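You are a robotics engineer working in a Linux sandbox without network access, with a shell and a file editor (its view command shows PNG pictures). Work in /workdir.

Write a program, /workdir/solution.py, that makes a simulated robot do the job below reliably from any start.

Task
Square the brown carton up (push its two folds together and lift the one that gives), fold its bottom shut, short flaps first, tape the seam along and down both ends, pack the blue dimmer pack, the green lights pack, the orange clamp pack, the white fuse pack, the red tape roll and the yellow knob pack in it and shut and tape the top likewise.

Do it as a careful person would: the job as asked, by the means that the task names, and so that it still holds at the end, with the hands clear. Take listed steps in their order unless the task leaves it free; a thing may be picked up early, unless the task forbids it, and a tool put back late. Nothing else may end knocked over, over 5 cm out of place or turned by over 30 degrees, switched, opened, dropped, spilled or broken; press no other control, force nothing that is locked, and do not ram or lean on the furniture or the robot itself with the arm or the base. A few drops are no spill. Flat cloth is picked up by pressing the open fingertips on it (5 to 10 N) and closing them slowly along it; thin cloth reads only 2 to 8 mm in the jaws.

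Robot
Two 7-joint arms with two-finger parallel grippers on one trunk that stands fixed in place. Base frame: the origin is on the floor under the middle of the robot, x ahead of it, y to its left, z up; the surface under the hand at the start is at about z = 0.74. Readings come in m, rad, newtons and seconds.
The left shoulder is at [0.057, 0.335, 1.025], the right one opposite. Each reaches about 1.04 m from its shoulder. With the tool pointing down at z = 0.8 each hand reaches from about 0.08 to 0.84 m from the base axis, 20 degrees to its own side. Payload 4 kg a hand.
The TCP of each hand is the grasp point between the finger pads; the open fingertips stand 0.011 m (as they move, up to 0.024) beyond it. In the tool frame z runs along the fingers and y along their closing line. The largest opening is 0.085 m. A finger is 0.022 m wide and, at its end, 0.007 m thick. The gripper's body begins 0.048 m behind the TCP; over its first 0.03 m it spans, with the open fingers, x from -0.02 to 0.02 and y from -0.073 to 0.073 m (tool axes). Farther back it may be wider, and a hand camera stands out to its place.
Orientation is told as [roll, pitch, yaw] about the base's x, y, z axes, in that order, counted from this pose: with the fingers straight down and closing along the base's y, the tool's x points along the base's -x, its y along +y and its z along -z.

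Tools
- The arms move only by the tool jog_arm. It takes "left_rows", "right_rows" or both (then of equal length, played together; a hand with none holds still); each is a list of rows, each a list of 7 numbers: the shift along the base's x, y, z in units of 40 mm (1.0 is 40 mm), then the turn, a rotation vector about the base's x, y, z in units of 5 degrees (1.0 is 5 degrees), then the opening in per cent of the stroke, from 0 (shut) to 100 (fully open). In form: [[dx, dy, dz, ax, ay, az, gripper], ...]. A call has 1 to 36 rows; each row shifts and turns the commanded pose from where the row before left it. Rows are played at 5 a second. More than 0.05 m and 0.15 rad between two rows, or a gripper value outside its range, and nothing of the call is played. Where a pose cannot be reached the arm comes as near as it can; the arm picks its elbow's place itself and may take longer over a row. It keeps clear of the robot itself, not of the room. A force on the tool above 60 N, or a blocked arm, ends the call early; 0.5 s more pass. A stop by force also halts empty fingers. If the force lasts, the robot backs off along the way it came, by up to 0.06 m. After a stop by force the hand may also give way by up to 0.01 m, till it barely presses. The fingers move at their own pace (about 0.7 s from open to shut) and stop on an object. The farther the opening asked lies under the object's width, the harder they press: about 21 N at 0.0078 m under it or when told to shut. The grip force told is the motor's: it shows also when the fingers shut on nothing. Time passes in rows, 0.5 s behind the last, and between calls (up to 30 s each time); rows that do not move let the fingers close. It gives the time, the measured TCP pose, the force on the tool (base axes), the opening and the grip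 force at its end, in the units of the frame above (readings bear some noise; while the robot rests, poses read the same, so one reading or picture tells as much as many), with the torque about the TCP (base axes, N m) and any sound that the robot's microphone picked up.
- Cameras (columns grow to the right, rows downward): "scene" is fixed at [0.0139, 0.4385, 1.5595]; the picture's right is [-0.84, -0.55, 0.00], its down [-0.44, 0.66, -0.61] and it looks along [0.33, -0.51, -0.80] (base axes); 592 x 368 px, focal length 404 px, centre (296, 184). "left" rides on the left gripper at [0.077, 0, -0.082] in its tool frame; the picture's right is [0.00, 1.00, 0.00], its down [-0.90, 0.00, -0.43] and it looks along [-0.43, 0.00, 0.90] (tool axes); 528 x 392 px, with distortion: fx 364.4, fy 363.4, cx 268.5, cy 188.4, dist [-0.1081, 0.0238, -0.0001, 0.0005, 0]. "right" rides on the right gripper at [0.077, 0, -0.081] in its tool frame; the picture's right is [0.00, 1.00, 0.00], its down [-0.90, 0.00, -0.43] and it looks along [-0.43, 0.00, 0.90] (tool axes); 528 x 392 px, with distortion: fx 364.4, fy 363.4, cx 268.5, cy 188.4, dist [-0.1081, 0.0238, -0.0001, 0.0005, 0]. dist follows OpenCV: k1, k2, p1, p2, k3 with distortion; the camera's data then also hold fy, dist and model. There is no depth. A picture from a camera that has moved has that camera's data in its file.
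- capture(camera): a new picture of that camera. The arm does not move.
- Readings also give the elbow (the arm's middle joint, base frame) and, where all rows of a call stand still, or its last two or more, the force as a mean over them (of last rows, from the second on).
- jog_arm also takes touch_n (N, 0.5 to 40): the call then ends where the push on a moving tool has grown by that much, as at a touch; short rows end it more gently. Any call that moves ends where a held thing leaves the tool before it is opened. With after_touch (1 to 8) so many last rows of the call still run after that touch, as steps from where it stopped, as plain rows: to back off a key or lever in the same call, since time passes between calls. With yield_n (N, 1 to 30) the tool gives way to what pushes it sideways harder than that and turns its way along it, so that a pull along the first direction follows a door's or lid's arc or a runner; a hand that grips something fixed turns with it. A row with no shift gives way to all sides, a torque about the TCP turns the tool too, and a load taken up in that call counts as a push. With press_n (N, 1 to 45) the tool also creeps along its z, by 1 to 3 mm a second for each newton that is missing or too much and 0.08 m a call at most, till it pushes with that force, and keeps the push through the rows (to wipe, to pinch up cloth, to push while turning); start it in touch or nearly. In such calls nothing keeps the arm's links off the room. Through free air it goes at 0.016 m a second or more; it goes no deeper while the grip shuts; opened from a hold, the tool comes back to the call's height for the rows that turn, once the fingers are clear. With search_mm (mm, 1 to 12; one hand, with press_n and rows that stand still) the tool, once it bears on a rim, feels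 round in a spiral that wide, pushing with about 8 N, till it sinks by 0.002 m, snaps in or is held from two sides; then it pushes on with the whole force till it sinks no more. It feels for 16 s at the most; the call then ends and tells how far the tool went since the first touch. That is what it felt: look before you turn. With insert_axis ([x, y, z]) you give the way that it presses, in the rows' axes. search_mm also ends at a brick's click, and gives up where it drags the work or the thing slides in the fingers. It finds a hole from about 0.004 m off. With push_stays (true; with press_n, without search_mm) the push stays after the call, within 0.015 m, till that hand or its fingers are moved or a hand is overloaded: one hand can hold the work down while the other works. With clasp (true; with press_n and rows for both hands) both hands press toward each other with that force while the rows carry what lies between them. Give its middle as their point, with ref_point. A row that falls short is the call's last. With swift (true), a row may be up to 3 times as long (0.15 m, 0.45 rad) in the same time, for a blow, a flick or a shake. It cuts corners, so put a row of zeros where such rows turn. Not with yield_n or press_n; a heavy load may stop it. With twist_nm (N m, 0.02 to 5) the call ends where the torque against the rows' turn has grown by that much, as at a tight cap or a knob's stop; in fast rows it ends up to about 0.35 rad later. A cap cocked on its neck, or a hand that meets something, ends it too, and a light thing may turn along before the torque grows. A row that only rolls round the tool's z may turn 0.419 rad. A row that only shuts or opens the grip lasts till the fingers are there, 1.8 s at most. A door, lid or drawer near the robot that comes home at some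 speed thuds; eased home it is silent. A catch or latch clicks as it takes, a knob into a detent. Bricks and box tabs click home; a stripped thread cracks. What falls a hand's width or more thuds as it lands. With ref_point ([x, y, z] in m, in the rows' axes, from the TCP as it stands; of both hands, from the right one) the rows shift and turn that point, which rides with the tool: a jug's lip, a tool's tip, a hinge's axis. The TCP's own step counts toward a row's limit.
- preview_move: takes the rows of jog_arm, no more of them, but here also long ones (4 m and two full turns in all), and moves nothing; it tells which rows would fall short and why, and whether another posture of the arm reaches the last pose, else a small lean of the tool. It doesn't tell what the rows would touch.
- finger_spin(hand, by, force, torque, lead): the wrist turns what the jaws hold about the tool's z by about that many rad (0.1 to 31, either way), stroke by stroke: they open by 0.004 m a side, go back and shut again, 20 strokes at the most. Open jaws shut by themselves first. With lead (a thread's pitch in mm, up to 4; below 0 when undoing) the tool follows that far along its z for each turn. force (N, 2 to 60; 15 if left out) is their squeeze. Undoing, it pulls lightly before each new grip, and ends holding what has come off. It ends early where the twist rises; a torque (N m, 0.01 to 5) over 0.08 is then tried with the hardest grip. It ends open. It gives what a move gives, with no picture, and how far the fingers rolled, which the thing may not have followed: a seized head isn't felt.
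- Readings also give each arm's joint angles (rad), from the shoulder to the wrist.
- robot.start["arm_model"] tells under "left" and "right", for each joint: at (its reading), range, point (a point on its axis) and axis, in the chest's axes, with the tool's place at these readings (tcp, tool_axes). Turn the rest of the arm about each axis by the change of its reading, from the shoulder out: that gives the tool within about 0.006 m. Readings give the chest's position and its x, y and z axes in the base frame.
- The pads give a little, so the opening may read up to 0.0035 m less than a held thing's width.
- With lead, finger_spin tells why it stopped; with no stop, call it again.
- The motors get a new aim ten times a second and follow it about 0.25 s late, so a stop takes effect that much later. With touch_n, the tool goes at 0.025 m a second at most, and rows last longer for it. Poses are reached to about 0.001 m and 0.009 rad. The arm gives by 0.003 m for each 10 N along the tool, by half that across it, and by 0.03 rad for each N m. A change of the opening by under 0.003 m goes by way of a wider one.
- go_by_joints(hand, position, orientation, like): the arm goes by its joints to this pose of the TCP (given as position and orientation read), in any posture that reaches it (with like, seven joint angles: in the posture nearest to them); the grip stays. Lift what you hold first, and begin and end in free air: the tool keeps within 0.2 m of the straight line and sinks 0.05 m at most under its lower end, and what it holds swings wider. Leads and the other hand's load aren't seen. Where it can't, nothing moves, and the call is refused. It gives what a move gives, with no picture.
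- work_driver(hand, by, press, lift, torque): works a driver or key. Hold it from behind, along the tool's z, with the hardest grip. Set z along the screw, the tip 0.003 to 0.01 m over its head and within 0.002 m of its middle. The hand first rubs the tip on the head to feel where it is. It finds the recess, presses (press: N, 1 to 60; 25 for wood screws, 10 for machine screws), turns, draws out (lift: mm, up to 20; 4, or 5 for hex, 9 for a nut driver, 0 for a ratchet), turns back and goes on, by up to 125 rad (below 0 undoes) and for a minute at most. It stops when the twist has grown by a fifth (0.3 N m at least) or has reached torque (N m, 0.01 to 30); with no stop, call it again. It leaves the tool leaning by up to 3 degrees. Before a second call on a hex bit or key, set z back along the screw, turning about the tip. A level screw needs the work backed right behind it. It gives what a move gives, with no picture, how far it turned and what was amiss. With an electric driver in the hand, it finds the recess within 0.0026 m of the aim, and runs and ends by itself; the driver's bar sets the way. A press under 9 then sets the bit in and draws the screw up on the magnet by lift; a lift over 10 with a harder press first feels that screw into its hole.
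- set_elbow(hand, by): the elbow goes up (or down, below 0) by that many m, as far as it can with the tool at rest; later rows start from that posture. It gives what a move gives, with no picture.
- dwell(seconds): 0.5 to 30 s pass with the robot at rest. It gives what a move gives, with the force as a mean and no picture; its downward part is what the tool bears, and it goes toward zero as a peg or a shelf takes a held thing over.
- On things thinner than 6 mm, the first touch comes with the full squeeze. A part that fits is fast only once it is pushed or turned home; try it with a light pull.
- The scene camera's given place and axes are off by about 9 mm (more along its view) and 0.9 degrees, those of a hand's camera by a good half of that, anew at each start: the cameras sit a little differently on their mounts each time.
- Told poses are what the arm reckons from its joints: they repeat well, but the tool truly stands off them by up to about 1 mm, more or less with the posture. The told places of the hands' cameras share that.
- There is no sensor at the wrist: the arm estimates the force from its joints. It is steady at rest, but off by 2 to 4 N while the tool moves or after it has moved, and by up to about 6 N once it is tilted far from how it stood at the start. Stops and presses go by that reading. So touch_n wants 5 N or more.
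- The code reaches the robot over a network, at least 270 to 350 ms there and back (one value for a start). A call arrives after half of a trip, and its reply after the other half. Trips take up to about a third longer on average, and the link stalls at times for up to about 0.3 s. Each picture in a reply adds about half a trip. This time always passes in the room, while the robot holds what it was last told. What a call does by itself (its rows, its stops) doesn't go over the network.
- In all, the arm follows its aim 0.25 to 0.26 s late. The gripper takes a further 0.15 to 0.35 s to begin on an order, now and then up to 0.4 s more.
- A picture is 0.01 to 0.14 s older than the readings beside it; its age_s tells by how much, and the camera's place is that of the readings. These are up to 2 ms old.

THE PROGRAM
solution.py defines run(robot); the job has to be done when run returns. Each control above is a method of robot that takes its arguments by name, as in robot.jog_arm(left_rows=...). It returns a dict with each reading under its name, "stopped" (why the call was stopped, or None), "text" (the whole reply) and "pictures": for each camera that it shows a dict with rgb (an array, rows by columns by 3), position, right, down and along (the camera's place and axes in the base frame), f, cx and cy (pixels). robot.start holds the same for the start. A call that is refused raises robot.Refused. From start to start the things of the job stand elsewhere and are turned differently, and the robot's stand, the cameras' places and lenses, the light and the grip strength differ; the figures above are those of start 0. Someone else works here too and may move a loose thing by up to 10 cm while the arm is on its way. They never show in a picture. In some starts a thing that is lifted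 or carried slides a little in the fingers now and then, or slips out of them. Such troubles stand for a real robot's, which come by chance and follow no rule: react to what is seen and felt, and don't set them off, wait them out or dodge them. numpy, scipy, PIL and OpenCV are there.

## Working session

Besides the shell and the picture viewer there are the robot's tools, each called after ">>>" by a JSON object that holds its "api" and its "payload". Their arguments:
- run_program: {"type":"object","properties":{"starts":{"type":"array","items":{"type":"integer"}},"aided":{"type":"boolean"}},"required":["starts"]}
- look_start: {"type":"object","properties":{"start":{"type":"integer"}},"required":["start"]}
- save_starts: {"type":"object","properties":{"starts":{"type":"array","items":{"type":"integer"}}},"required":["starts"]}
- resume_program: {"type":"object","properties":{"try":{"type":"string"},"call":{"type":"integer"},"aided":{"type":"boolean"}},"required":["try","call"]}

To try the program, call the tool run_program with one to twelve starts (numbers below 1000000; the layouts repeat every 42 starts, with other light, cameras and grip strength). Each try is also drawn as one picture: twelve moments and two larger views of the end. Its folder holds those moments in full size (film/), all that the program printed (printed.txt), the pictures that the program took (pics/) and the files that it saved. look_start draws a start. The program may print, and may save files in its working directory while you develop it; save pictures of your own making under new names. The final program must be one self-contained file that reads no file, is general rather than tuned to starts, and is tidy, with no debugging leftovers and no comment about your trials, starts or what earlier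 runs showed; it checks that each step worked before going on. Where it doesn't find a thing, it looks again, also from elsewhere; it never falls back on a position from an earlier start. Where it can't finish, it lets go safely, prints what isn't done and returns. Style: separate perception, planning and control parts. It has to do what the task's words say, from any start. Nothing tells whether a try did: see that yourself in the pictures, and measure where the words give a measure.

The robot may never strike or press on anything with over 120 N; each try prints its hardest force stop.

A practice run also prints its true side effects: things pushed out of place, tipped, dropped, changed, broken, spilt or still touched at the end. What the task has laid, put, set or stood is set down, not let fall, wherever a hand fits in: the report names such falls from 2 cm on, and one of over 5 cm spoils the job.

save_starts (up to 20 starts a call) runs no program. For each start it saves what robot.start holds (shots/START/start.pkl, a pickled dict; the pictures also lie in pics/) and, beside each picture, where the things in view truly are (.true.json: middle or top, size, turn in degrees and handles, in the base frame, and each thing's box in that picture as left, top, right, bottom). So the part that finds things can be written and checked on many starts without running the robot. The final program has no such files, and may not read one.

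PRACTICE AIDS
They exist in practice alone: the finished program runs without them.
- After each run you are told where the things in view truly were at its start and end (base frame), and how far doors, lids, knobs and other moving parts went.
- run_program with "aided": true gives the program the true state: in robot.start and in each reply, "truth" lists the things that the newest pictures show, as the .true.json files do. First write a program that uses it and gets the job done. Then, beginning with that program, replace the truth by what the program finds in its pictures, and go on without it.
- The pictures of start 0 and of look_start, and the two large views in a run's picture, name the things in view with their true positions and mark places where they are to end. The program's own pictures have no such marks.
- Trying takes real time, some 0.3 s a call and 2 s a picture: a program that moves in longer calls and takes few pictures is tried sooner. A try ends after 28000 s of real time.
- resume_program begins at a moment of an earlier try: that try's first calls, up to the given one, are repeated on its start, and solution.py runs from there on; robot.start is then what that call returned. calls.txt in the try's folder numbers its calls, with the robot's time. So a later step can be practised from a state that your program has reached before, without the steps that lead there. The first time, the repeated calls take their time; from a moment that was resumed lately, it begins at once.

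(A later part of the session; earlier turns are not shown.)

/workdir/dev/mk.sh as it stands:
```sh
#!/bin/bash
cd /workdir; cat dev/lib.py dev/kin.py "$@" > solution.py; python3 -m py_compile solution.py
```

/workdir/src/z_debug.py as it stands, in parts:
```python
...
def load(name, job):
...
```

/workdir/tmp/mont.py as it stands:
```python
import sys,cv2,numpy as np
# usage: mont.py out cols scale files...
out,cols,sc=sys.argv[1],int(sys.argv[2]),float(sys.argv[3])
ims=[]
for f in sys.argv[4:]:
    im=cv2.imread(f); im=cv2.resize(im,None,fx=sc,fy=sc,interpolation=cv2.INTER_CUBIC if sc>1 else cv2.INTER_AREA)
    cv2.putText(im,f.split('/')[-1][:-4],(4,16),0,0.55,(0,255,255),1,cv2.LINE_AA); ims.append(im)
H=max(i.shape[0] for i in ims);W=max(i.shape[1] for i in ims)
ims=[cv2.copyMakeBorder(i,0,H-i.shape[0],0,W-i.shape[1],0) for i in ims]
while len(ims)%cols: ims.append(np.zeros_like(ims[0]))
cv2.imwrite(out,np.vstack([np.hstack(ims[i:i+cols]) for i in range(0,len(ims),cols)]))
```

```bash
cd /workdir; for n in 13 14 15; do echo "#### x$n"; cat dev/x$n.py; done; cat dev/mock.py dry.sh mk.sh show.sh dev/cam.py; cat tmp/s4.py
```

```text
#### x13
def clasp_grip(normal, lean, slant, side, point):
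    """Both fingertips on a wall; the hand stands `slant` degrees off it, toward `lean`, and may rock past 90."""
    R = axes_from(-(normal * sin(slant) + lean * cos(slant)), side * (normal * cos(slant) - lean * sin(slant)))
    edge = np.sign(cos(slant))
    return with_point(point + lean * FINGER * edge, R, (-FINGER * side * edge, 0, tip_depth(CLASP_OPENING)))
def flip_ways(job,spot,mid_yaw,axis,sense,zc=-0.028):
    B=job.box; corners=job.corners(1,0)
    half=(WIDTH if axis[1] else LENGTH)/2+CARD
    mid=frame((*spot,place(B)[2]),rz(mid_yaw))
    poses=[blend(B,mid,s) for s in np.linspace(0,1,6)]+[mid@frame(R=about(axis,sense*a)) for a in np.linspace(0,180,25)[1:]]
    low=[raised(P,TABLE_Z-apply(P,corners)[:,2].min()) for P in poses]
    lift=np.interp(np.arange(30),(0,5,12,24,29),(0.015,0.015,0.05,0.06,0.03))
    course=[B]+[raised(P,l) for P,l in zip(low,lift)]+[low[-1]]
    tt=np.r_[np.zeros(7),np.linspace(0,1,25)[1:],1]; ways={h:[] for h in HANDS}
    for h in HANDS:
        n=axis*SIDE[h]
        for side,s0,s1 in ((1,33,60),(1,47,60),(1,33,72),(1,47,72),(1,60,72),(-1,60,33),(-1,60,47),(-1,60,60)):
            slant=np.interp(tt,(0,0.3,0.7,1),(s0,80,100,180-s1))
            g=lambda s,gap: clasp_grip(n,EZ,s,side,EZ*zc+n*(half+gap))
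            first,last=B@g(slant[0],0.022),course[-1]@g(slant[-1],0.022)
            ways[h].append(Way([raised(first,0.1),first]+[P@g(s,-0.006) for P,s in zip(course,slant)]+[last,raised(last,0.1)],(side,s0,s1)))
    return ways,course[-1]
def main(robot):
    job=Job(robot); arms=job.arms; load('cut',job); GT=job.GT; arms.load['right']=gun_load(GT)
    arms.move({'left':[raised(arms.aim['left'],0.03),shifted(raised(arms.aim['left'],0.08),(0,0.15,0))]},opening={'left':STROKE})
    G0=frame([0.5515,-0.5755,0.769]); nose=frame((0.012,0,-0.029))
    R=(G0@frame(R=ry(-14)@rz(180)@DOWN))[:3,:3]
    def swung(a): return frame(place(G0@nose@frame(R=ry(a))@inverse(nose)@GT),R)
    path=[raised(swung(21.7),0.1),raised(swung(21.7),0.005)]+[swung(a) for a in (21.7,15,10,5,0)]
    arms.approach({'right':[Way(path)]},('gun','table'))
    arms.move({'right':path[1]},speed=0.1,carrying=True); report(arms,'above'); arms.picture('right'); gun_in_hand(arms,GT)
    for P in path[2:]:
        arms.move({'right':P},speed=0.04,carrying=True); report(arms,'lower')
    arms.picture('right'); gun_in_hand(arms,GT); print(TRUTH['blue tape gun'])
    arms.pause(['right'],4,{'right':0.05}).move({'right':raised(path[-1],0.12)}); arms.picture('right'); print(TRUTH['blue tape gun'])
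    arms.load['right']=NO_LOAD; setup(job); job.set_box(true_box(job),1,0); save('laid',job)
    ways,goal=flip_ways(job,(0.42,-0.14),-4,EY,1)
    way=arms.approach(ways,('carton',),dict.fromkeys(HANDS,CLASP_OPENING)); path={h:way[h].path for h in HANDS}
    arms.add({h:path[h][1] for h in HANDS}); arms.move({h:path[h][2] for h in HANDS},speed=0.05); report(arms,'clasped')
    for a in range(3,33,6):
        arms.move({h:path[h][a:a+6] for h in HANDS},speed=0.12,turn=0.5,carrying=True); arms.picture('scene'); report(arms,'flip')
    arms.move({h:path[h][-3] for h in HANDS},speed=0.04,carrying=True); report(arms,'set down')
    arms.add({h:path[h][-2] for h in HANDS},speed=0.05); arms.move({h:path[h][-1] for h in HANDS}); arms.picture('scene'); report(arms,'let go')
    job.set_box(frame(place(goal),rz(-4)),0,1); job.set_box(true_box(job),0,1); print(job.box); park(job); save('flipped',job)
    job.turn_to((0.41,-0.14),46); arms.picture('scene'); job.set_box(true_box(job),0,1); print(job.box); save('upright',job)
#### x14
FLOOR=-RIM+0.0055
# name, size (along the carton, across, high), place along the carton, what it stands on
LAYOUT=[('blue dimmer pack',(0.072,0.05,0.04),-0.044,0),('green lights pack',(0.076,0.052,0.04),0.046,0),
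 ('orange clamp pack',(0.06,0.042,0.03),-0.06,0.04),('white fuse pack',(0.054,0.036,0.022),0.003,0.04),
 ('red tape roll',(0.054,0.054,0.019),0.003,0.062),('yellow knob pack',(0.046,0.046,0.028),0.061,0.04)]
def main(robot):
    job=Job(robot); arms=job.arms; load('upright',job); arms.picture('scene'); job.set_box(true_box(job),0,1); B=job.box
    arms.move({'right':[raised(arms.aim['right'],0.05),shifted(raised(arms.aim['right'],0.08),(0,-0.2,0))]})
    for name,size,u,base in LAYOUT:
        t=TRUTH[name]; I=frame(t['centre'],rz(t['yaw'])); h='left'
        mouth=size[1]+0.022; reach=min(0.022,size[2]-0.006)
        ways=[]
        for facing in ((-np.sign(u),) if abs(u)>0.02 else (1,-1)):
          pitch=np.interp(abs(u),(0.02,0.021,0.045,0.062),(-12,12,12,20))
          for turn in ((0,180) if size[0]!=size[1] else (0,90,180,270)):
            grip=with_point((0,0,size[2]/2-reach),ry(pitch)@rz(180)@DOWN,(FINGER*np.sign(pitch),0,tip_depth(size[1])))
            grip[0,3]=-0.012*sin(pitch)*-1
            pick=I@frame(R=rz(turn))@grip; put=B@frame((u,0,FLOOR+base+size[2]/2+0.001),rz(0 if facing>0 else 180))@grip
            high=place(B)[2]+RIM+FLAP+0.06
            over=raised(put,high-place(put)[2]); up=raised(pick,high-place(pick)[2])
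            ways.append(Way([raised(pick,0.1),pick,up,over,put,over],(facing,turn)))
        way=arms.approach({h:ways},('goods','carton'),{h:mouth})[h]; p=way.path
        arms.play(); arms.picture(h)
        arms.add({h:raised(p[1],0.03)}).move({h:p[1]},speed=0.06); arms.pause([h],1,{h:0}).play(); report(arms,'grip '+name)
        arms.move({h:p[2:4]},carrying=True); report(arms,'over'); arms.picture(h)
        arms.move({h:raised(p[4],0.02)},speed=0.12,carrying=True); report(arms,'near')
        arms.move({h:p[4]},speed=0.04,carrying=True); report(arms,'down'); arms.picture(h); a=TRUTH[name]['centre']
        arms.pause([h],1,{h:size[1]+0.01}).play(); arms.move({h:p[5]},speed=0.15); arms.picture(h)
        t=TRUTH[name]; print('   ',name,'held',apply(inverse(B),a)*1000,'rest',apply(inverse(B),t['centre'])*1000,t['yaw'],t['tilt'],t['foot_top_z'])
    arms.picture('scene'); job.set_box(true_box(job),0,1); save('packed',job)
#### x15
def main(robot):
    job=Job(robot); arms=job.arms; load('packed',job); B=job.box; job.room.drop('goods'); job.room.put('board',frame((0.39,0.14,0.745)),(0.29,0.2,0.012))
    arms.aim={h:arms.pose(h) for h in HANDS}
    arms.move({'left':shifted(arms.aim['left'],(0,0.15,0.05))})
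    def short(h,a,lean=15,r=0.05):
        o=EX*SIDE[h]; return B@flap_tip(o,o*(LENGTH/2+CARD/2)+EZ*(RIM-CARD),a,r,lean)
    def long(h,a,lean=25,r=0.042):
        o=EY*SIDE[h]; return B@flap_tip(o,o*(WIDTH/2+CARD/2)+EZ*RIM,a,r,lean)
    arms.approach(both(lambda h:[Way([raised(shifted(short(h,0),B[:3,0]*SIDE[h]*0.025),0.02)]+[short(h,a) for a in (0,45,90,110)])]),('carton',),both(lambda h:0))
    arms.add(both(lambda h:[short(h,a) for a in np.linspace(0,112,9)]),speed=0.07).play(); arms.picture('scene'); report(arms,'over')
    arms.pause(HANDS,20).play()
    arms.move(both(lambda h:[short(h,a) for a in np.linspace(112,40,5)]+[raised(short(h,40),0.06)]),speed=0.12); arms.picture('scene'); report(arms,'short')
    arms.move({'right':shifted(arms.aim['right'],(0,-0.1,0.03))})
    def press(z,lean,flip): return B@with_point((0,0.028,RIM+z),rx(-lean)@rz(flip)@DOWN,(0,0,tip_depth(STROKE)))
    job.set_box(B,0,1)
    w=arms.approach({'left':[Way([press(0.09,l,-90),press(-0.007,l,-90)]) for l in (3,)]},('carton',),{'left':STROKE})['left']
    arms.play(); arms.picture('left'); report(arms,'above')
    arms.move({'left':w.path[1]},speed=0.06); arms.picture('left'); arms.picture('scene'); report(arms,'pressed'); save('pressed',job)
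    h='right'
    w=arms.approach({h:[Way([raised(shifted(long(h,0,l,0.05),B[:3,1]*SIDE[h]*0.025),0.02)]+[long(h,a,l,np.interp(a,(0,90),(0.05,0.04))) for a in (0,15,30,45,60,75,90,96)]) for l in (30,40,50)]},('carton',),{h:0})[h]
    for i in (1,3,5,7):
        arms.move({h:w.path[i:i+2]},speed=0.06); report(arms,'long')
    arms.picture('scene'); arms.picture('left'); report(arms)
    arms.move({'left':press(0.10,3,-90)},speed=0.12); arms.picture('left'); report(arms,'off')
    h='left'
    w=arms.approach({h:[Way([raised(shifted(long(h,0,l,0.05),B[:3,1]*SIDE[h]*0.025),0.02)]+[long(h,a,l,np.interp(a,(0,90),(0.05,0.04))) for a in (0,15,30,45,60,75,90,96)]) for l in (20,30,40)]},('carton',),{h:0})[h]
    for i in (1,3,5,7):
        arms.move({h:w.path[i:i+2]},speed=0.06); report(arms,'long')
    arms.picture('scene'); arms.pause(HANDS,10).play()
    arms.move(both(lambda h:[long(h,75,35),long(h,45,35),shifted(raised(long(h,45,35),0.06),B[:3,1]*SIDE[h]*0.08)]),speed=0.12); arms.picture('scene'); arms.picture('left'); report(arms,'long')
    job.set_box(true_box(job),0,0.6); save('closed',job)
"""Kinematics-only stand-in for the robot: checks that plans exist and rows are legal."""
import sys,pickle,json,numpy as np
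from scipy.spatial.transform import Rotation as Rot
class Refused(Exception): pass
class Mock:
    offline=True; Refused=Refused
    def __init__(s,S,n):
        s.S=S; s.start=pickle.load(open(f'/workdir/shots/{n}/start.pkl','rb'))
        s.start['truth']=json.load(open(f'/workdir/shots/{n}/pics/000_scene.true.json'))['things']
        s.k={h:S['Chain'](s.start['arm_model'][h],np.array(s.start['chest position'])) for h in S['HANDS']}
        s.q={h:np.array(s.start[h+'_joint angles']) for h in s.k}; s.t=0; s.w={h:0.085 for h in s.k}
        s.cmd={h:s.pose(h) for h in s.k}
    def pose(s,h):
        p,R,_,_=s.k[h].forward(s.q[h][None]); return s.S['frame'](p[0],R[0])
    def reply(s):
        r=dict(stopped=None,text='t:',t=s.t,pictures={c:None for c in ('left','right','scene')})
        for h in s.k:
            M=s.pose(h); r[h+'_position']=M[:3,3].tolist(); r[h+'_orientation']=Rot.from_matrix(M[:3,:3]@s.S['DOWN']).as_euler('xyz').tolist()
            r[h+'_joint angles']=s.q[h].tolist(); r[h+'_ft_force']=[0,0,0]; r[h+'_wrist_torque']=[0,0,0]; r[h+'_width']=s.w[h]; r[h+'_grasp_force']=0
        return r
    def jog_arm(s,left_rows=None,right_rows=None,**k):
        n=0
        for h,rows in (('left',left_rows),('right',right_rows)):
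            worst=0;mg=9
            for r in rows or ():
                d=np.array(r[:3])*0.04; a=np.radians(r[3:6])*5
                assert np.linalg.norm(d)<=0.0501 and np.linalg.norm(a)<=0.1501,r
                s.cmd[h]=s.S['frame'](s.cmd[h][:3,3]+d,Rot.from_rotvec(a).as_matrix()@s.cmd[h][:3,:3])
                c,m=s.k[h].track(s.q[h][None],[s.cmd[h]]); s.q[h]=c[0,0]; worst=max(worst,m[0]); mg=min(mg,s.k[h].margin(s.q[h])); s.w[h]=r[6]*0.00085
            if worst>0.02 or mg<0.03: print('  MOCK',h,'miss %.3f margin %.2f'%(worst,mg))
            n=max(n,len(rows or ()))
        s.t+=n*0.2+0.9; return s.reply()
    def go_by_joints(s,hand,position,orientation,like):
        s.q[hand]=np.array(like); s.cmd[hand]=s.S['frame'](position,Rot.from_euler('xyz',orientation).as_matrix()@s.S['DOWN']); s.t+=3.2; return s.reply()
    def capture(s,camera): s.t+=0.5; return s.reply()
    def dwell(s,seconds): s.t+=seconds; return s.reply()
    def set_elbow(s,hand,by): return s.reply()
if __name__=='__main__':
    for n in sys.argv[1:]:
        S={}; exec(compile(open('/workdir/solution.py').read(),'solution.py','exec'),S); print('=====',n); S['run'](Mock(S,int(n)))
#!/bin/bash
cd /workdir/tmp/w; python3 ../../dev/mock.py "$@" | cut -c1-220 | grep -v "F\[" | grep -v "^{"
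#!/bin/bash
cd /workdir; cat src/[a-e]_*.py src/z_debug.py "$@" > solution.py; python3 -m py_compile solution.py
#!/bin/bash
cd /workdir; date; d=$(ls -d runs/* | tail -1); echo $d; cut -c1-${W:-200} $d/out.txt; p=$(ls $d/pics/*.png | grep -v /000_); rm -f tmp/b.png; [ -n "$p" ] && python3 tmp/mont.py tmp/b.png ${1:-3} ${2:-1} $p
import json,cv2,numpy as np
class Cam:
    def __init__(s,f):
        d=json.load(open(f[:-4]+'.json')); s.d=d; s.im=cv2.imread(f)
        s.p=np.array(d['position']); s.R=np.array([d['right'],d['down'],d['along']]).T
        s.K=np.array([[d['f'],0,d['cx']],[0,d.get('fy',d['f']),d['cy']],[0,0,1]]); s.D=np.array(d.get('dist',[0]*5),float)
    def ray(s,u,v):
        x=cv2.undistortPoints(np.array([[[u,v]]],float),s.K,s.D)[0,0]
        r=s.R@np.array([x[0],x[1],1]); return r/np.linalg.norm(r)
    def onz(s,u,v,z):
        r=s.ray(u,v); return s.p+r*(z-s.p[2])/r[2]
    def proj(s,P):
        P=(np.atleast_2d(P)-s.p)@s.R
        return cv2.projectPoints(P.reshape(-1,1,3),np.zeros(3),np.zeros(3),s.K,s.D)[0][:,0]
    def plane(s,o,ex,ey,w,h,res):
        a,b=np.meshgrid(np.arange(int(w/res))*res,np.arange(int(h/res))*res)
        P=np.array(o)+a[...,None]*np.array(ex)+b[...,None]*np.array(ey)
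        uv=s.proj(P.reshape(-1,3)).reshape(*a.shape,2).astype(np.float32)
        return cv2.remap(s.im,uv[...,0],uv[...,1],cv2.INTER_CUBIC)
def tri(obs):
    A=np.zeros((3,3));b=np.zeros(3)
    for c,u,v in obs:
        r=c.ray(u,v);M=np.eye(3)-np.outer(r,r);A+=M;b+=M@c.p
    return np.linalg.solve(A,b)
exec(open('/workdir/dev/base.py').read()); exec(open('/workdir/dev/x0.py').read())
S=vec(0.06,-0.335,1.025); L1,L2=0.4208,0.3143
def quick(path,room,load,S=S):
    M=np.array(path); W=M[:,:3,3]-0.3095*M[:,:3,2]; d=W-S; r=norm(d,axis=1)
    if r.min()<0.255 or r.max()>0.725: return None
    u=d/r[:,None]; up=EZ-u*u[:,2:]; up/=norm(up,axis=1)[:,None]; s=np.cross(u,up)
    a=(L1**2-L2**2+r**2)/(2*r); h=np.sqrt(L1**2-a**2)
    sw=np.arange(-60,61,15.)[:,None,None]
    E=S+u*a[:,None]+h[:,None]*(cos(sw)*up+sin(sw)*s)
    j6=np.arccos((((W-E)/L2)*M[:,:3,2]).sum(-1))
    balls=np.stack([np.concatenate([p,np.full(p.shape[:-1]+(1,),rr)],-1) for p,rr in ((E,0.062),((E+W)/2,0.048),(W+0*E,0.052))],2)
    c=shortfall(room.gap(balls).min(2),0.06,0.015,0.03)+shortfall(2.042-j6,0.25,0.05,0.12)
    hb=np.vstack([HAND_BALLS,load]); P=M[:,None,:3,3]+hb[:,:3]@M[:,:3,:3].transpose(0,2,1)
    HB=np.concatenate([P,np.broadcast_to(hb[:,3:],P.shape[:2]+(1,))],2)
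    hc=shortfall(room.gap(HB,('carton','gun')).min(),0.015,-0.004,0.015)
    UB=np.stack([np.concatenate([S+(E-S)*f,np.full(E.shape[:-1]+(1,),0.052)],-1) for f in (0,0.2,0.4,0.6)],2)
    c+=shortfall(ball_gap(UB,HB[None]),0.05,0.015,0.03)
    return c.min(0).max()+hc
def tape_path(B,GT,last):
    top=RIM+CARD/2; end=LENGTH/2+CARD; r=0.012
    W=lambda x,z,phi: B@frame((x,0,top+z),ry(phi)@rx(90))@GT
    return [W(end+r+0.015,-0.06,86),W(end+r,-0.06,86)@frame(R=rz(0)),W(end+r,r,86),W(0.02,r,86),W(-0.03,r,60),W(-end-r,r,last),W(-end-r,-0.06,last),W(-end-r,-0.06,52),W(-end-r-0.02,0.02,52)]
class J: pass
if __name__=='__main__':
  tau=int(sys.argv[1]); last=int(sys.argv[2])
  GT=frame([-0.19,0.0335,0],ry(-tau)@rz(180)@DOWN); load=gun_load(GT)
  psis=(-60,-50,-40,-30,-20,-10,0,10,20,30,40,50,60,70)
  print(' '*21,*['%4d'%p for p in psis])
  for dx,dy in ((0,0.05),(0,-0.15),(0.1,-0.15),(0.15,0.0),(0.3,-0.05)):
    j=J(); j.room=Room(); setup(j,dx,dy)
    for cx in (0.33,0.39):
      for cy in (-0.3,-0.22,-0.14):
        row=[]
        for psi in psis:
            c=[quick(tape_path(frame((cx+dx,cy+dy,TABLE_Z+RIM+z),rz(psi)),GT,last),j.room,load) for z in (FLAP,CARD)]
            row.append('   .' if None in c else '%4.1f'%max(c) if max(c)<100 else '   -')
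        print('%5.2f %5.2f %5.2f %4.2f'%(dx,dy,cx,-cy),*row)
```

View /workdir/start0/pics/000_scene.png

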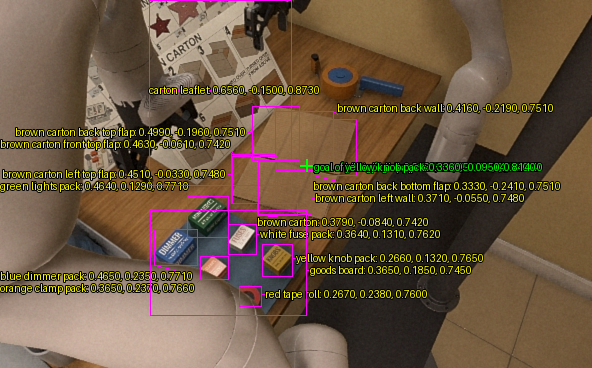

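```bash
cd /workdir; ls runs; ls runs/034_* runs/034_*/pics | head -30; python3 - <<'E'
import json
for n in range(42):
    T={t['name']:t for t in json.load(open(f'shots/{n}/pics/000_scene.true.json'))['things']}
    def f(k):
        t=[v for kk,v in T.items() if kk==k]
        return '%.2f %5.2f %4.0f'%(t[0]['centre'][0],t[0]['centre'][1],t[0]['yaw']) if t else '      -        '
    if n==0: print(list(T))
    leaf=[k for k in T if 'leaflet' in k and 'carton' in k]
    board=[k for k in T if 'board' in k or 'tray' in k]
    print(n,'C',f('brown carton'),'G',f('blue tape gun'),'L',f(leaf[0]) if leaf else '-','B',f(board[0]) if board else '-')
E
```

```text
002_start1
005_start19
006_start19
007_start19
008_start19
009_start19
010_start19
011_start19
012_start19
013_start19
014_start19
015_start19
016_start0
016_start19
017_start0
017_start19
018_start0
019_start19
020_start19
021_start19
022_start19
023_start19
024_start19
025_start19
026_start19
027_start19
028_start19
029_start19
030_start19
031_start19
032_start19
033_start19
034_start1
034_start10
034_start12
034_start2
034_start3
034_start35
034_start4
034_start5
034_start6
034_start7
034_start8
034_start9
035_start103
035_start145
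035_start61
036_start61
037_start61
038_start61
039_start61
040_start61
041_start61
042_start61
043_start61
044_start61
045_start61
046_start61
runs/034_start1:
calls.txt
film
film.png
grip.txt
log.txt
out.txt
pics
printed.txt
solution.py
truth.json

runs/034_start1/pics:
000_left.json
000_left.png
000_right.json
000_right.png
000_scene.json
000_scene.png
002_left.json
002_left.png
003_right.json
003_right.png
004_scene.json
004_scene.png

runs/034_start10:
calls.txt
film
film.png
['brown carton', 'blue dimmer pack', 'brown carton inside', 'green lights pack', 'orange clamp pack', 'white fuse pack', 'red tape roll', 'yellow knob pack', 'carton leaflet', 'brown carton back top flap', 'brown carton back wall', 'goods board', 'brown carton front top flap', 'brown carton back bottom flap', 'brown carton left top flap', 'brown carton left wall']
0 C 0.38 -0.08  -75 G       -         L 0.66 -0.15  -91 B 0.36  0.18  -91
1 C 0.42 -0.23  -90 G       -         L 0.71 -0.29  -90 B 0.39  0.10 -178
2 C 0.53 -0.14  -86 G       -         L 0.77 -0.26  -94 B 0.48  0.09  -89
3 C 0.47 -0.27 -102 G       -         L - B 0.56 -0.01  -89
4 C 0.39 -0.12  -72 G       -         L - B 0.44  0.14  -90
5 C 0.35 -0.19  -97 G 0.41 -0.59   -1 L 0.67 -0.27  -93 B 0.39  0.09  -90
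6 C 0.46 -0.15 -104 G       -         L 0.76 -0.21  -85 B -
7 C       -         G       -         L 0.67 -0.32  -91 B 0.33  0.11  177
8 C 0.39 -0.13  -71 G       -         L 0.70 -0.18  -96 B 0.39  0.26 -172
9 C 0.41 -0.16  -86 G       -         L 0.71 -0.20  -87 B 0.44  0.14  -90
10 C 0.36 -0.14  -97 G       -         L 0.65 -0.25  -89 B 0.40  0.09  -89
11 C 0.36 -0.23  -85 G       -         L 0.65 -0.29  -86 B 0.39  0.04  -90
12 C 0.51 -0.16  -68 G       -         L - B 0.54  0.14  -89
13 C 0.39 -0.14  -85 G       -         L 0.66 -0.21  -84 B 0.34  0.18    6
14 C 0.41 -0.14  -86 G 0.41 -0.57    0 L 0.66 -0.24  -90 B 0.39  0.09  -90
15 C 0.46 -0.20  -81 G       -         L - B 0.48  0.09  -89
16 C 0.39 -0.17  -79 G       -         L 0.67 -0.25  -88 B -
17 C 0.37 -0.22  -79 G       -         L 0.64 -0.32  -83 B -
18 C 0.41 -0.15  -72 G 0.45 -0.55  -13 L 0.71 -0.17  -93 B 0.44  0.14  -90
19 C 0.37 -0.12  -90 G       -         L 0.66 -0.20  -90 B 0.39  0.14  -90
20 C 0.47 -0.23  -90 G       -         L - B 0.49  0.04  -90
21 C 0.37 -0.16  -94 G       -         L 0.65 -0.27  -91 B 0.38  0.09  -91
22 C       -         G 0.41 -0.67  -14 L - B 0.39 -0.01  -90
23 C 0.40 -0.15  -89 G       -         L - B 0.43  0.14  -88
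24 C 0.35 -0.25  -90 G 0.41 -0.63    3 L 0.67 -0.31  -88 B 0.42  0.04  -91
25 C 0.35 -0.20  -89 G       -         L 0.65 -0.19  -87 B 0.36  0.15    2
26 C 0.48 -0.07  -69 G       -         L - B 0.49  0.19  -90
27 C       -         G       -         L 0.69 -0.31  -91 B 0.39  0.15   -1
28 C 0.40 -0.29  -78 G 0.39 -0.60    0 L - B 0.39  0.04  -96
29 C 0.45 -0.18 -105 G       -         L - B 0.49  0.09  -90
30 C 0.42 -0.08  -90 G       -         L 0.66 -0.20  -90 B -
31 C 0.34 -0.07 -100 G       -         L 0.65 -0.16  -93 B 0.38  0.19  -91
32 C       -         G       -         L 0.67 -0.25  -91 B 0.39  0.09  -90
33 C 0.47 -0.23  -76 G       -         L - B 0.45  0.06   -5
34 C 0.43 -0.20 -108 G       -         L 0.70 -0.27  -98 B -
35 C 0.69 -0.15 -103 G       -         L - B 0.69  0.09  -90
36 C 0.43 -0.11 -100 G       -         L 0.72 -0.21  -89 B 0.44  0.14  -90
37 C 0.47 -0.28  -91 G       -         L 0.71 -0.34  -90 B 0.44 -0.01  -90
38 C 0.37 -0.25 -106 G       -         L 0.65 -0.36  -88 B 0.39 -0.01  -91
39 C 0.38 -0.22  -83 G 0.41 -0.62    9 L 0.66 -0.27  -88 B -
40 C 0.42 -0.12  -90 G       -         L - B 0.44  0.14  -90
41 C 0.42 -0.12  -90 G       -         L - B 0.44  0.14  -90
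```

```bash
cd /workdir; python3 tmp/mont.py tmp/b.png 4 0.75 $(for n in 1 2 3 8 12 35; do echo runs/034_start$n/pics/002_left.png runs/034_start$n/pics/003_right.png; done); cat runs/034_start1/truth.json | head -c 1500; tail -20 runs/034_start1/solution.py
```

```text
{"brown carton": {"name": "brown carton", "centre": [0.42, -0.225, 0.742], "size": [0.2, 0.101, 0.004], "yaw": -90.0, "tilt": 0, "foot_top_z": [0.74, 0.743], "at": 4}, "blue dimmer pack": {"name": "blue dimmer pack", "centre": [0.449, -0.003, 0.771], "size": [0.072, 0.05, 0.04], "yaw": -176.0, "tilt": 0, "foot_top_z": [0.751, 0.791], "at": 4}, "brown carton inside": {"name": "brown carton inside", "top": [0.375, -0.225, 0.813], "size": [0.188, 0.128], "yaw": -90.0, "at": 4}, "green lights pack": {"name": "green lights pack", "centre": [0.343, -0.007, 0.771], "size": [0.076, 0.052, 0.04], "yaw": -180.0, "tilt": 0, "foot_top_z": [0.751, 0.791], "at": 4}, "orange clamp pack": {"name": "orange clamp pack", "centre": [0.445, 0.097, 0.766], "size": [0.06, 0.042, 0.03], "yaw": 179.0, "tilt": 0, "foot_top_z": [0.751, 0.781], "at": 4}, "white fuse pack": {"name": "white fuse pack", "centre": [0.339, 0.093, 0.762], "size": [0.054, 0.036, 0.022], "yaw": -174.0, "tilt": 0, "foot_top_z": [0.751, 0.773], "at": 4}, "red tape roll": {"name": "red tape roll", "centre": [0.441, 0.195, 0.76], "size": [0.054, 0.054, 0.019], "yaw": -178.0, "tilt": 0, "foot_top_z": [0.751, 0.77], "at": 4}, "yellow knob pack": {"name": "yellow knob pack", "centre": [0.335, 0.191, 0.765], "size": [0.046, 0.046, 0.028], "yaw": 178.0, "tilt": 0, "foot_top_z": [0.751, 0.779], "at": 4}, "brown carton front top flap": {"name": "brown carton front top flap", "centre": [0.506, -0.225, 0.742], "handles": [[0.534, -0.225, 0.def view_ends(job,B):
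    arms=job.arms
    arms.move({'left':raised(arms.aim['left'],0.08)},opening={'left':STROKE})
    for yaw,x,pitch in ((180,0.11,0),(0,-0.11,0)):
        try:
            w=arms.approach({'left':[Way([B@frame((x,y,RIM+0.06),rx(-l)@rz(yaw)@DOWN)]) for y,l in ((0.02,15),(0.04,25),(0.02,35))]})
            arms.play(); arms.picture('left')
        except Trouble as e: print(e)
    arms.picture('scene')
import json
def main(robot):
    job=Job(robot); arms=job.arms
    arms.move({'left':frame((0.33,0.06,1.13),DOWN),'right':frame((0.33,-0.37,1.13),DOWN)})
    for h in HANDS: arms.picture(h)
    arms.picture('scene')
    json.dump(TRUTH,open('truth.json','w'))
    arms.pause(HANDS,5,both(lambda h:0)).play()
    sys.stdout=sys.__stdout__
    print('GRIP',arms.read['left_grasp_force'],arms.read['right_grasp_force'],arms.read['t'])
    open('grip.txt','w').write('%s %s\n'%(arms.read['left_grasp_force'],arms.read['right_grasp_force']))
```

View /workdir/tmp/b.png

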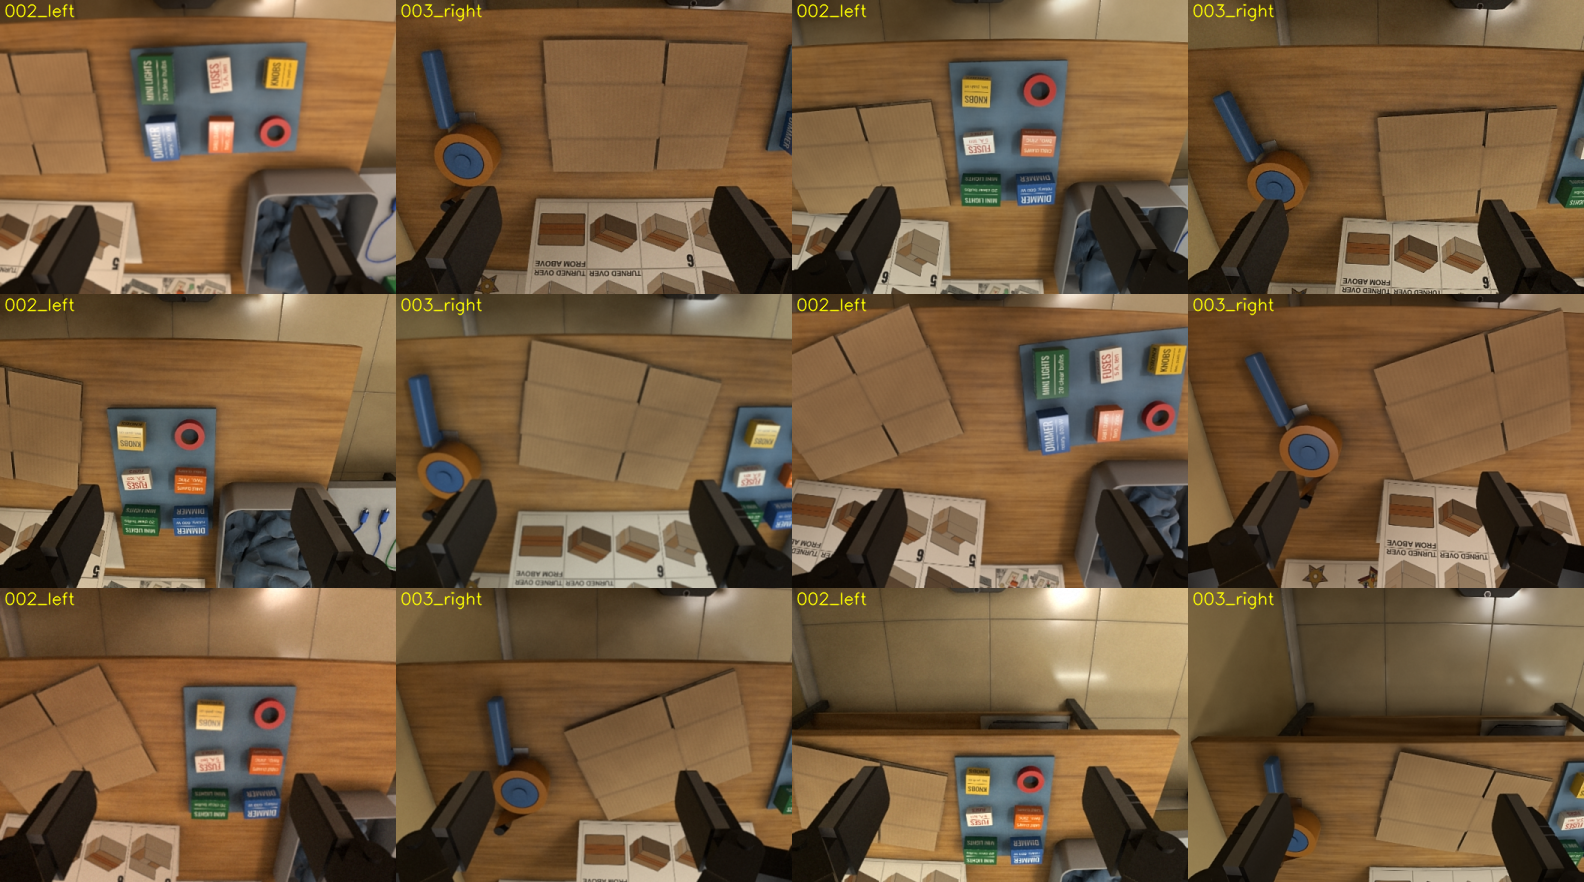

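```bash
cd /workdir; python3 - <<'E'
import json,glob,pickle
import numpy as np
seen={}
for f in sorted(glob.glob('shots/*/pics/*.true.json')):
    n=int(f.split('/')[1])
    for t in json.load(open(f))['things']:
        seen.setdefault(t['name'],{})[n]=t
for k,v in seen.items():
    if 'brown carton' in k: continue
    t=v.get(19) or list(v.values())[0]
    print(k,len(v),{a:b for a,b in t.items() if a in('centre','size','yaw','tilt','foot_top_z')})
s=pickle.load(open('shots/19/start.pkl','rb'))
print(s['arm_model']['right']['range']); print(s['pictures']['left'].keys())
for n in range(42):
    def f(k):
        t=seen.get(k,{}).get(n)
        return '%.3f %6.3f %4.0f'%(t['centre'][0],t['centre'][1],t['yaw']) if t else '        -        '
    print(n,f('carton leaflet'),'|',f('goods board'),'|',f('brown carton'),'|',f('blue tape gun'),'|',*[f(k) for k in seen if 'basket' in k][:1])
E
```

```text
blue dimmer pack 44 {'centre': [0.49, 0.192, 0.771], 'size': [0.072, 0.05, 0.04], 'yaw': -88.0, 'tilt': 0, 'foot_top_z': [0.751, 0.791]}
green lights pack 44 {'centre': [0.49, 0.086, 0.771], 'size': [0.076, 0.052, 0.04], 'yaw': -92.0, 'tilt': 0, 'foot_top_z': [0.751, 0.791]}
orange clamp pack 44 {'centre': [0.39, 0.192, 0.766], 'size': [0.06, 0.042, 0.03], 'yaw': -93.0, 'tilt': 0, 'foot_top_z': [0.751, 0.781]}
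white fuse pack 43 {'centre': [0.39, 0.086, 0.762], 'size': [0.054, 0.036, 0.022], 'yaw': -86.0, 'tilt': 0, 'foot_top_z': [0.751, 0.773]}
red tape roll 42 {'centre': [0.292, 0.192, 0.76], 'size': [0.054, 0.054, 0.019], 'yaw': -90.0, 'tilt': 0, 'foot_top_z': [0.751, 0.77]}
yellow knob pack 43 {'centre': [0.292, 0.086, 0.765], 'size': [0.046, 0.046, 0.028], 'yaw': -94.0, 'tilt': 0, 'foot_top_z': [0.751, 0.779]}
carton leaflet 30 {'centre': [0.66, -0.195, 0.873], 'size': [0.42, 0.193, 0.265], 'yaw': -90.0, 'tilt': 0, 'foot_top_z': [0.74, 1.005]}
goods board 37 {'centre': [0.39, 0.14, 0.745], 'size': [0.2, 0.29, 0.011], 'yaw': -90.0, 'tilt': 0, 'foot_top_z': [0.74, 0.751]}
blue t-shirt 11 {'centre': [0.652, 0.383, 0.788]}
grey laundry basket 10 {'centre': [0.63, 0.375, 0.785], 'size': [0.3, 0.23, 0.09], 'yaw': -180.0, 'tilt': 0, 'foot_top_z': [0.74, 0.83]}
blue tape gun 7 {'centre': [0.41, -0.575, 0.769], 'size': [0.307, 0.125, 0.058], 'yaw': 0.0, 'tilt': 0, 'foot_top_z': [0.74, 0.798]}
[[-3.05433, 3.05433], [-2.19911, 2.19911], [-3.05433, 3.05433], [0.03491, 2.53073], [-3.05433, 3.05433], [-2.04204, 2.04204], [-3.05433, 3.05433]]
dict_keys(['position', 'right', 'down', 'along', 'f', 'cx', 'cy', 'fy', 'dist', 'model', 'age_s', 'rgb'])
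0 0.656 -0.150  -91 | 0.365  0.185  -91 | 0.379 -0.084  -75 |         -         |         -        
1 0.710 -0.295  -90 | 0.393  0.095 -178 | 0.420 -0.225  -90 |         -         |         -        
2 0.770 -0.262  -94 | 0.478  0.086  -89 | 0.528 -0.142  -86 |         -         |         -        
3         -         | 0.565 -0.005  -89 | 0.474 -0.268 -102 |         -         | 0.730  0.225 -180
4         -         | 0.440  0.140  -90 | 0.392 -0.125  -72 |         -         |         -        
5 0.669 -0.265  -93 | 0.390  0.090  -90 | 0.350 -0.188  -97 | 0.414 -0.593   -1 |         -        
6 0.758 -0.208  -85 |         -         | 0.462 -0.147 -104 |         -         |         -        
7 0.667 -0.320  -91 | 0.325  0.112  177 |         -         |         -         | 0.630  0.275 -180
8 0.705 -0.178  -96 | 0.389  0.255 -172 | 0.390 -0.131  -71 |         -         | 0.680  0.375  180
9 0.708 -0.195  -87 | 0.440  0.140  -90 | 0.411 -0.164  -86 |         -         |         -        
10 0.654 -0.248  -89 | 0.402  0.089  -89 | 0.357 -0.136  -97 |         -         |         -        
11 0.650 -0.291  -86 | 0.390  0.040  -90 | 0.364 -0.230  -85 |         -         |         -        
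12         -         | 0.541  0.136  -89 | 0.507 -0.161  -68 |         -         |         -        
13 0.656 -0.214  -84 | 0.336  0.177    6 | 0.394 -0.144  -85 |         -         | 0.630  0.375 -180
14 0.660 -0.245  -90 | 0.390  0.090  -90 | 0.405 -0.139  -86 | 0.410 -0.575    0 |         -        
15         -         | 0.483  0.089  -89 | 0.456 -0.199  -81 |         -         |         -        
16 0.666 -0.246  -88 |         -         | 0.389 -0.166  -79 |         -         |         -        
17 0.640 -0.315  -83 |         -         | 0.373 -0.216  -79 |         -         |         -        
18 0.707 -0.170  -93 | 0.440  0.140  -90 | 0.411 -0.148  -72 | 0.452 -0.552  -13 |         -        
19 0.660 -0.195  -90 | 0.390  0.140  -90 | 0.370 -0.125  -90 |         -         |         -        
20         -         | 0.490  0.040  -90 | 0.470 -0.225  -90 |         -         |         -        
21 0.653 -0.268  -91 | 0.384  0.085  -91 | 0.370 -0.157  -94 |         -         | 0.630  0.325 -180
22         -         | 0.390 -0.010  -90 |         -         | 0.409 -0.671  -14 | 0.630  0.225  180
23         -         | 0.430  0.138  -88 | 0.399 -0.150  -89 |         -         | 0.680  0.375  180
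24 0.666 -0.314  -88 | 0.418  0.037  -91 | 0.352 -0.249  -90 | 0.410 -0.628    3 |         -        
25 0.653 -0.189  -87 | 0.357  0.152    2 | 0.355 -0.199  -89 |         -         |         -        
26         -         | 0.490  0.190  -90 | 0.479 -0.070  -69 |         -         |         -        
27 0.695 -0.309  -91 | 0.385  0.146   -1 |         -         |         -         | 0.680  0.275 -180
28         -         | 0.394  0.044  -96 | 0.395 -0.293  -78 | 0.387 -0.601    0 |         -        
29         -         | 0.486  0.094  -90 | 0.453 -0.179 -105 |         -         |         -        
30 0.660 -0.195  -90 |         -         | 0.418 -0.084  -90 |         -         |         -        
31 0.654 -0.159  -93 | 0.379  0.190  -91 | 0.341 -0.068 -100 |         -         | 0.630  0.425 -180
32 0.671 -0.252  -91 | 0.390  0.090  -90 |         -         |         -         | 0.630  0.325 -180
33         -         | 0.449  0.064   -5 | 0.469 -0.225  -76 |         -         |         -        
34 0.696 -0.271  -98 |         -         | 0.427 -0.201 -108 |         -         |         -        
35         -         | 0.687  0.085  -90 | 0.685 -0.155 -103 |         -         |         -        
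36 0.719 -0.210  -89 | 0.440  0.140  -90 | 0.431 -0.108 -100 |         -         |         -        
37 0.710 -0.345  -90 | 0.440 -0.010  -90 | 0.473 -0.278  -91 |         -         |         -        
38 0.653 -0.363  -88 | 0.391 -0.013  -91 | 0.373 -0.246 -106 |         -         |         -        
39 0.658 -0.268  -88 |         -         | 0.379 -0.224  -83 | 0.408 -0.617    9 |         -        
40         -         | 0.440  0.140  -90 | 0.420 -0.125  -90 |         -         |         -        
41         -         | 0.440  0.140  -90 | 0.420 -0.125  -90 |         -         |         -        
```

```bash
cd /workdir; cat runs/046_start61/printed.txt | head -30; ls runs/046_start61 runs/040_start61/pics; cat runs/043_start61/out.txt | cut -c1-220 | head -60
```

```text
runs/040_start61/pics:
044_scene.json
044_scene.png
045_scene.json
045_scene.png
051_scene.json
051_scene.png
067_scene.json
067_scene.png
069_right.json
069_right.png
073_right.json
073_right.png
075_right.json
075_right.png
077_right.json
077_right.png
079_right.json
079_right.png
082_right.json
082_right.png
088_scene.json
088_scene.png

runs/046_start61:
calls.txt
film
film.png
log.txt
out.txt
pics
printed.txt
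solution.py
-0.4 [ 1.64 -0.48  2.35  2.11 -0.38  1.67  0.41] 0.017698644197904383 [ 0.0883 -0.5182  1.4004  0.062 ]
-0.2 [ 1.74 -0.44  2.5   2.1  -0.39  1.71  0.48] 0.0146952128337328 [ 0.1048 -0.4998  1.4074  0.062 ]
0.02 [ 1.85 -0.41  2.66  2.1  -0.4   1.74  0.55] 0.011964695629610344 [ 0.1217 -0.4823  1.4124  0.062 ]
0.2 [ 1.95 -0.39  2.8   2.1  -0.4   1.77  0.61] 0.010089417482378554 [ 0.1348 -0.4695  1.4149  0.062 ]
0.4 [ 2.07 -0.38  2.95  2.09 -0.41  1.79  0.66] 0.008299780005740161 [ 0.1487 -0.4566  1.4164  0.062 ]
[89 212s] swung roller [-87.2  -1.2   7.3] F [-0.2 -2.3  3.8] M [ 0.18 -0.66  0.5 ] FL [ 1.2  0.1 10.3] w22.4 [0.351, -0.112, 0.861] -138.0 90 [ 1.73 -0.44  2.51  2.11 -0.39  1.71  0.52]
[90 214s] swung roller [-87.2  -0.9   7.3] F [ 0.5 -2.7  2.8] M [ 0.25 -0.65  0.51] FL [ 1.4  0.5 10.8] w22.4 [0.351, -0.112, 0.861] -138.0 90 [ 1.72 -0.44  2.49  2.11 -0.39  1.71  0.5 ]
      gun centre [-1.3  2.2  1.5] handle [-235.6   32.5   -0.9] age 0
[91 214s] CHECKPOINT near2 91
  [92] TEXT ['the right upper arm leant on something, up to 32 N']
[92 217s] corner roller [-125.8    0.4  -14.9] F [ 0.8 -4.8 -4. ] M [0.67 0.5  0.8 ] FL [ 1.2  1.  11.2] w23.1 [0.351, -0.112, 0.861] -138.0 90 [ 1.59 -0.52  2.42  2.12 -0.28  1.68  0.49]
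  [93] TEXT ['heard: rip']
[93 219s] in roller [-112.4    0.9  -17.4] F [-5.8 -0.9 -4.8] M [0.14 1.08 0.43] FL [ 1.5 -0.4 10.6] w22.7 [0.351, -0.112, 0.861] -138.0 90 [ 1.62 -0.51  2.41  2.13 -0.31  1.65  0.46]
      gun centre [ 1.7 -1.7  3.7] handle [-234.1   34.1   -0. ] age 0
[95 220s] z -0.025 roller [-112.4    0.8  -27.9] F [-3.7 -2.2 -5.6] M [0.51 1.   0.78] FL [ 1.7 -0.2 10.5] w22.7 [0.351, -0.112, 0.861] -138.0 90 [ 1.63 -0.54  2.41  2.14 -0.3   1.61  0.46]
  [96] TEXT ['heard: rip']
[96 222s] z -0.035 roller [-112.     0.5  -38.3] F [-2.1 -3.4 -4. ] M [0.42 1.11 0.97] FL [ 1.7 -0.1 11. ] w22.7 [0.351, -0.112, 0.861] -138.0 90 [ 1.64 -0.57  2.41  2.14 -0.28  1.58  0.46]
[97 223s] z -0.045 roller [-111.6    1.   -48.1] F [-2.5 -4.7 -4.4] M [0.51 0.94 0.82] FL [ 2.   0.1 10.9] w23.1 [0.351, -0.112, 0.861] -138.0 90 [ 1.67 -0.59  2.44  2.15 -0.28  1.55  0.47]
[98 223s]  roller [-111.6    1.   -48.1] F [-2.5 -4.7 -4.4] M [0.51 0.94 0.82] FL [ 2.   0.1 10.9] w23.1 [0.351, -0.112, 0.861] -138.0 90 [ 1.67 -0.59  2.44  2.15 -0.28  1.55  0.47]
      gun centre [ 1.4 -2.1  4.4] handle [-234.5   35.    -0.5] age 0
[100 225s] phi 42 roller [-110.9    0.9  -46.6] F [-4.8 -2.7 -5.1] M [0.42 1.01 0.41] FL [ 1.5  0.3 10.5] w23.1 [0.351, -0.112, 0.861] -138.0 90 [ 1.7  -0.53  2.43  2.14 -0.31  1.57  0.38]
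  [101] TEXT ['heard: snap']
[101 227s] phi 46 roller [-111.2    0.4  -46.4] F [-5.4 -2.3 -6.3] M [0.46 0.76 0.35] FL [ 1.8  0.4 10.6] w23.1 [0.351, -0.112, 0.861] -138.0 90 [ 1.74 -0.48  2.41  2.12 -0.34  1.59  0.3 ]
[102 228s] phi 49 roller [-112.4    1.4  -46.8] F [-3.6 -1.  -4.4] M [0.25 1.1  0.57] FL [ 1.7 -0.1 10.2] w23.1 [0.351, -0.112, 0.861] -138.0 90 [ 1.78 -0.46  2.4   2.1  -0.35  1.6   0.22]
[103 229s] phi 52 roller [-113.2    1.4  -46.5] F [-4.7 -1.3 -5.2] M [0.24 1.22 0.56] FL [ 1.7 -0.1 10.5] w23.1 [0.351, -0.112, 0.861] -138.0 90 [ 1.82 -0.43  2.4   2.08 -0.36  1.62  0.15]
[104 230s] phi 55 roller [-114.     1.6  -46.6] F [-4.8 -1.1 -4.2] M [0.37 1.17 0.6 ] FL [ 1.7  0.9 10.8] w23.1 [0.351, -0.112, 0.861] -138.0 90 [ 1.88 -0.41  2.42  2.06 -0.38  1.63  0.08]
[105 232s] phi 58 roller [-114.8    1.3  -46.3] F [-6.2 -2.4 -4.2] M [0.39 1.29 0.42] FL [1.8 0.  9.9] w23.1 [0.351, -0.112, 0.861] -138.0 90 [ 1.92 -0.39  2.41  2.03 -0.39  1.64  0.01]
[106 232s]  roller [-114.8    1.3  -46.3] F [-6.2 -2.4 -4.2] M [0.39 1.29 0.42] FL [1.8 0.  9.9] w23.1 [0.351, -0.112, 0.861] -138.0 90 [ 1.92 -0.39  2.41  2.03 -0.39  1.64  0.01]
[107 234s] away 0.005 roller [-120.6    0.4  -44.3] F [ 1.6 -2.3 -5.2] M [0.54 0.52 0.74] FL [ 1.7  0.2 10.1] w22.4 [0.351, -0.112, 0.861] -138.0 90 [ 1.82 -0.41  2.41  2.07 -0.36  1.64  0.13]
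[108 236s] away 0.04 roller [-156.5    0.1  -45. ] F [ 1.2 -2.6 -5.1] M [0.52 0.45 0.49] FL [ 1.5  0.  10.3] w22.4 [0.351, -0.112, 0.861] -138.0 90 [ 1.75 -0.39  2.44  2.08 -0.29  1.69  0.2 ]
[109 236s]  roller [-156.5    0.1  -45. ] F [ 1.2 -2.6 -5.1] M [0.52 0.45 0.49] FL [ 1.5  0.  10.3] w22.4 [0.351, -0.112, 0.861] -138.0 90 [ 1.75 -0.39  2.44  2.08 -0.29  1.69  0.2 ]
      gun centre [ 1.8 -1.3  3.5] handle [-234.1   34.4   -0.8] age 0
[112 243s] gone roller [-161.7 -155.4   50.2] F [ 1.6 -0.1 -5.9] M [0.3  0.66 0.52] FL [ 1.3  0.1 11. ] w22.4 [0.351, -0.112, 0.861] -138.0 90 [ 1.86 -0.87  1.74  1.28 -0.09  2.05 -0.89]
[112 243s] CHECKPOINT cut 112
[113 246s]   plan 0.1s cost 0.9 [('l', '0.9', 0, 0, [1.1, 0.5, 0.5, 1.5, 2.8, -1.0, 1.9])]
[117 255s]   plan 0.2s cost 1.6 [('l', '1.0', 0, 0, [1.4, 0.6, 0.3, 1.3, -0.1, 1.0, 1.3])]
```

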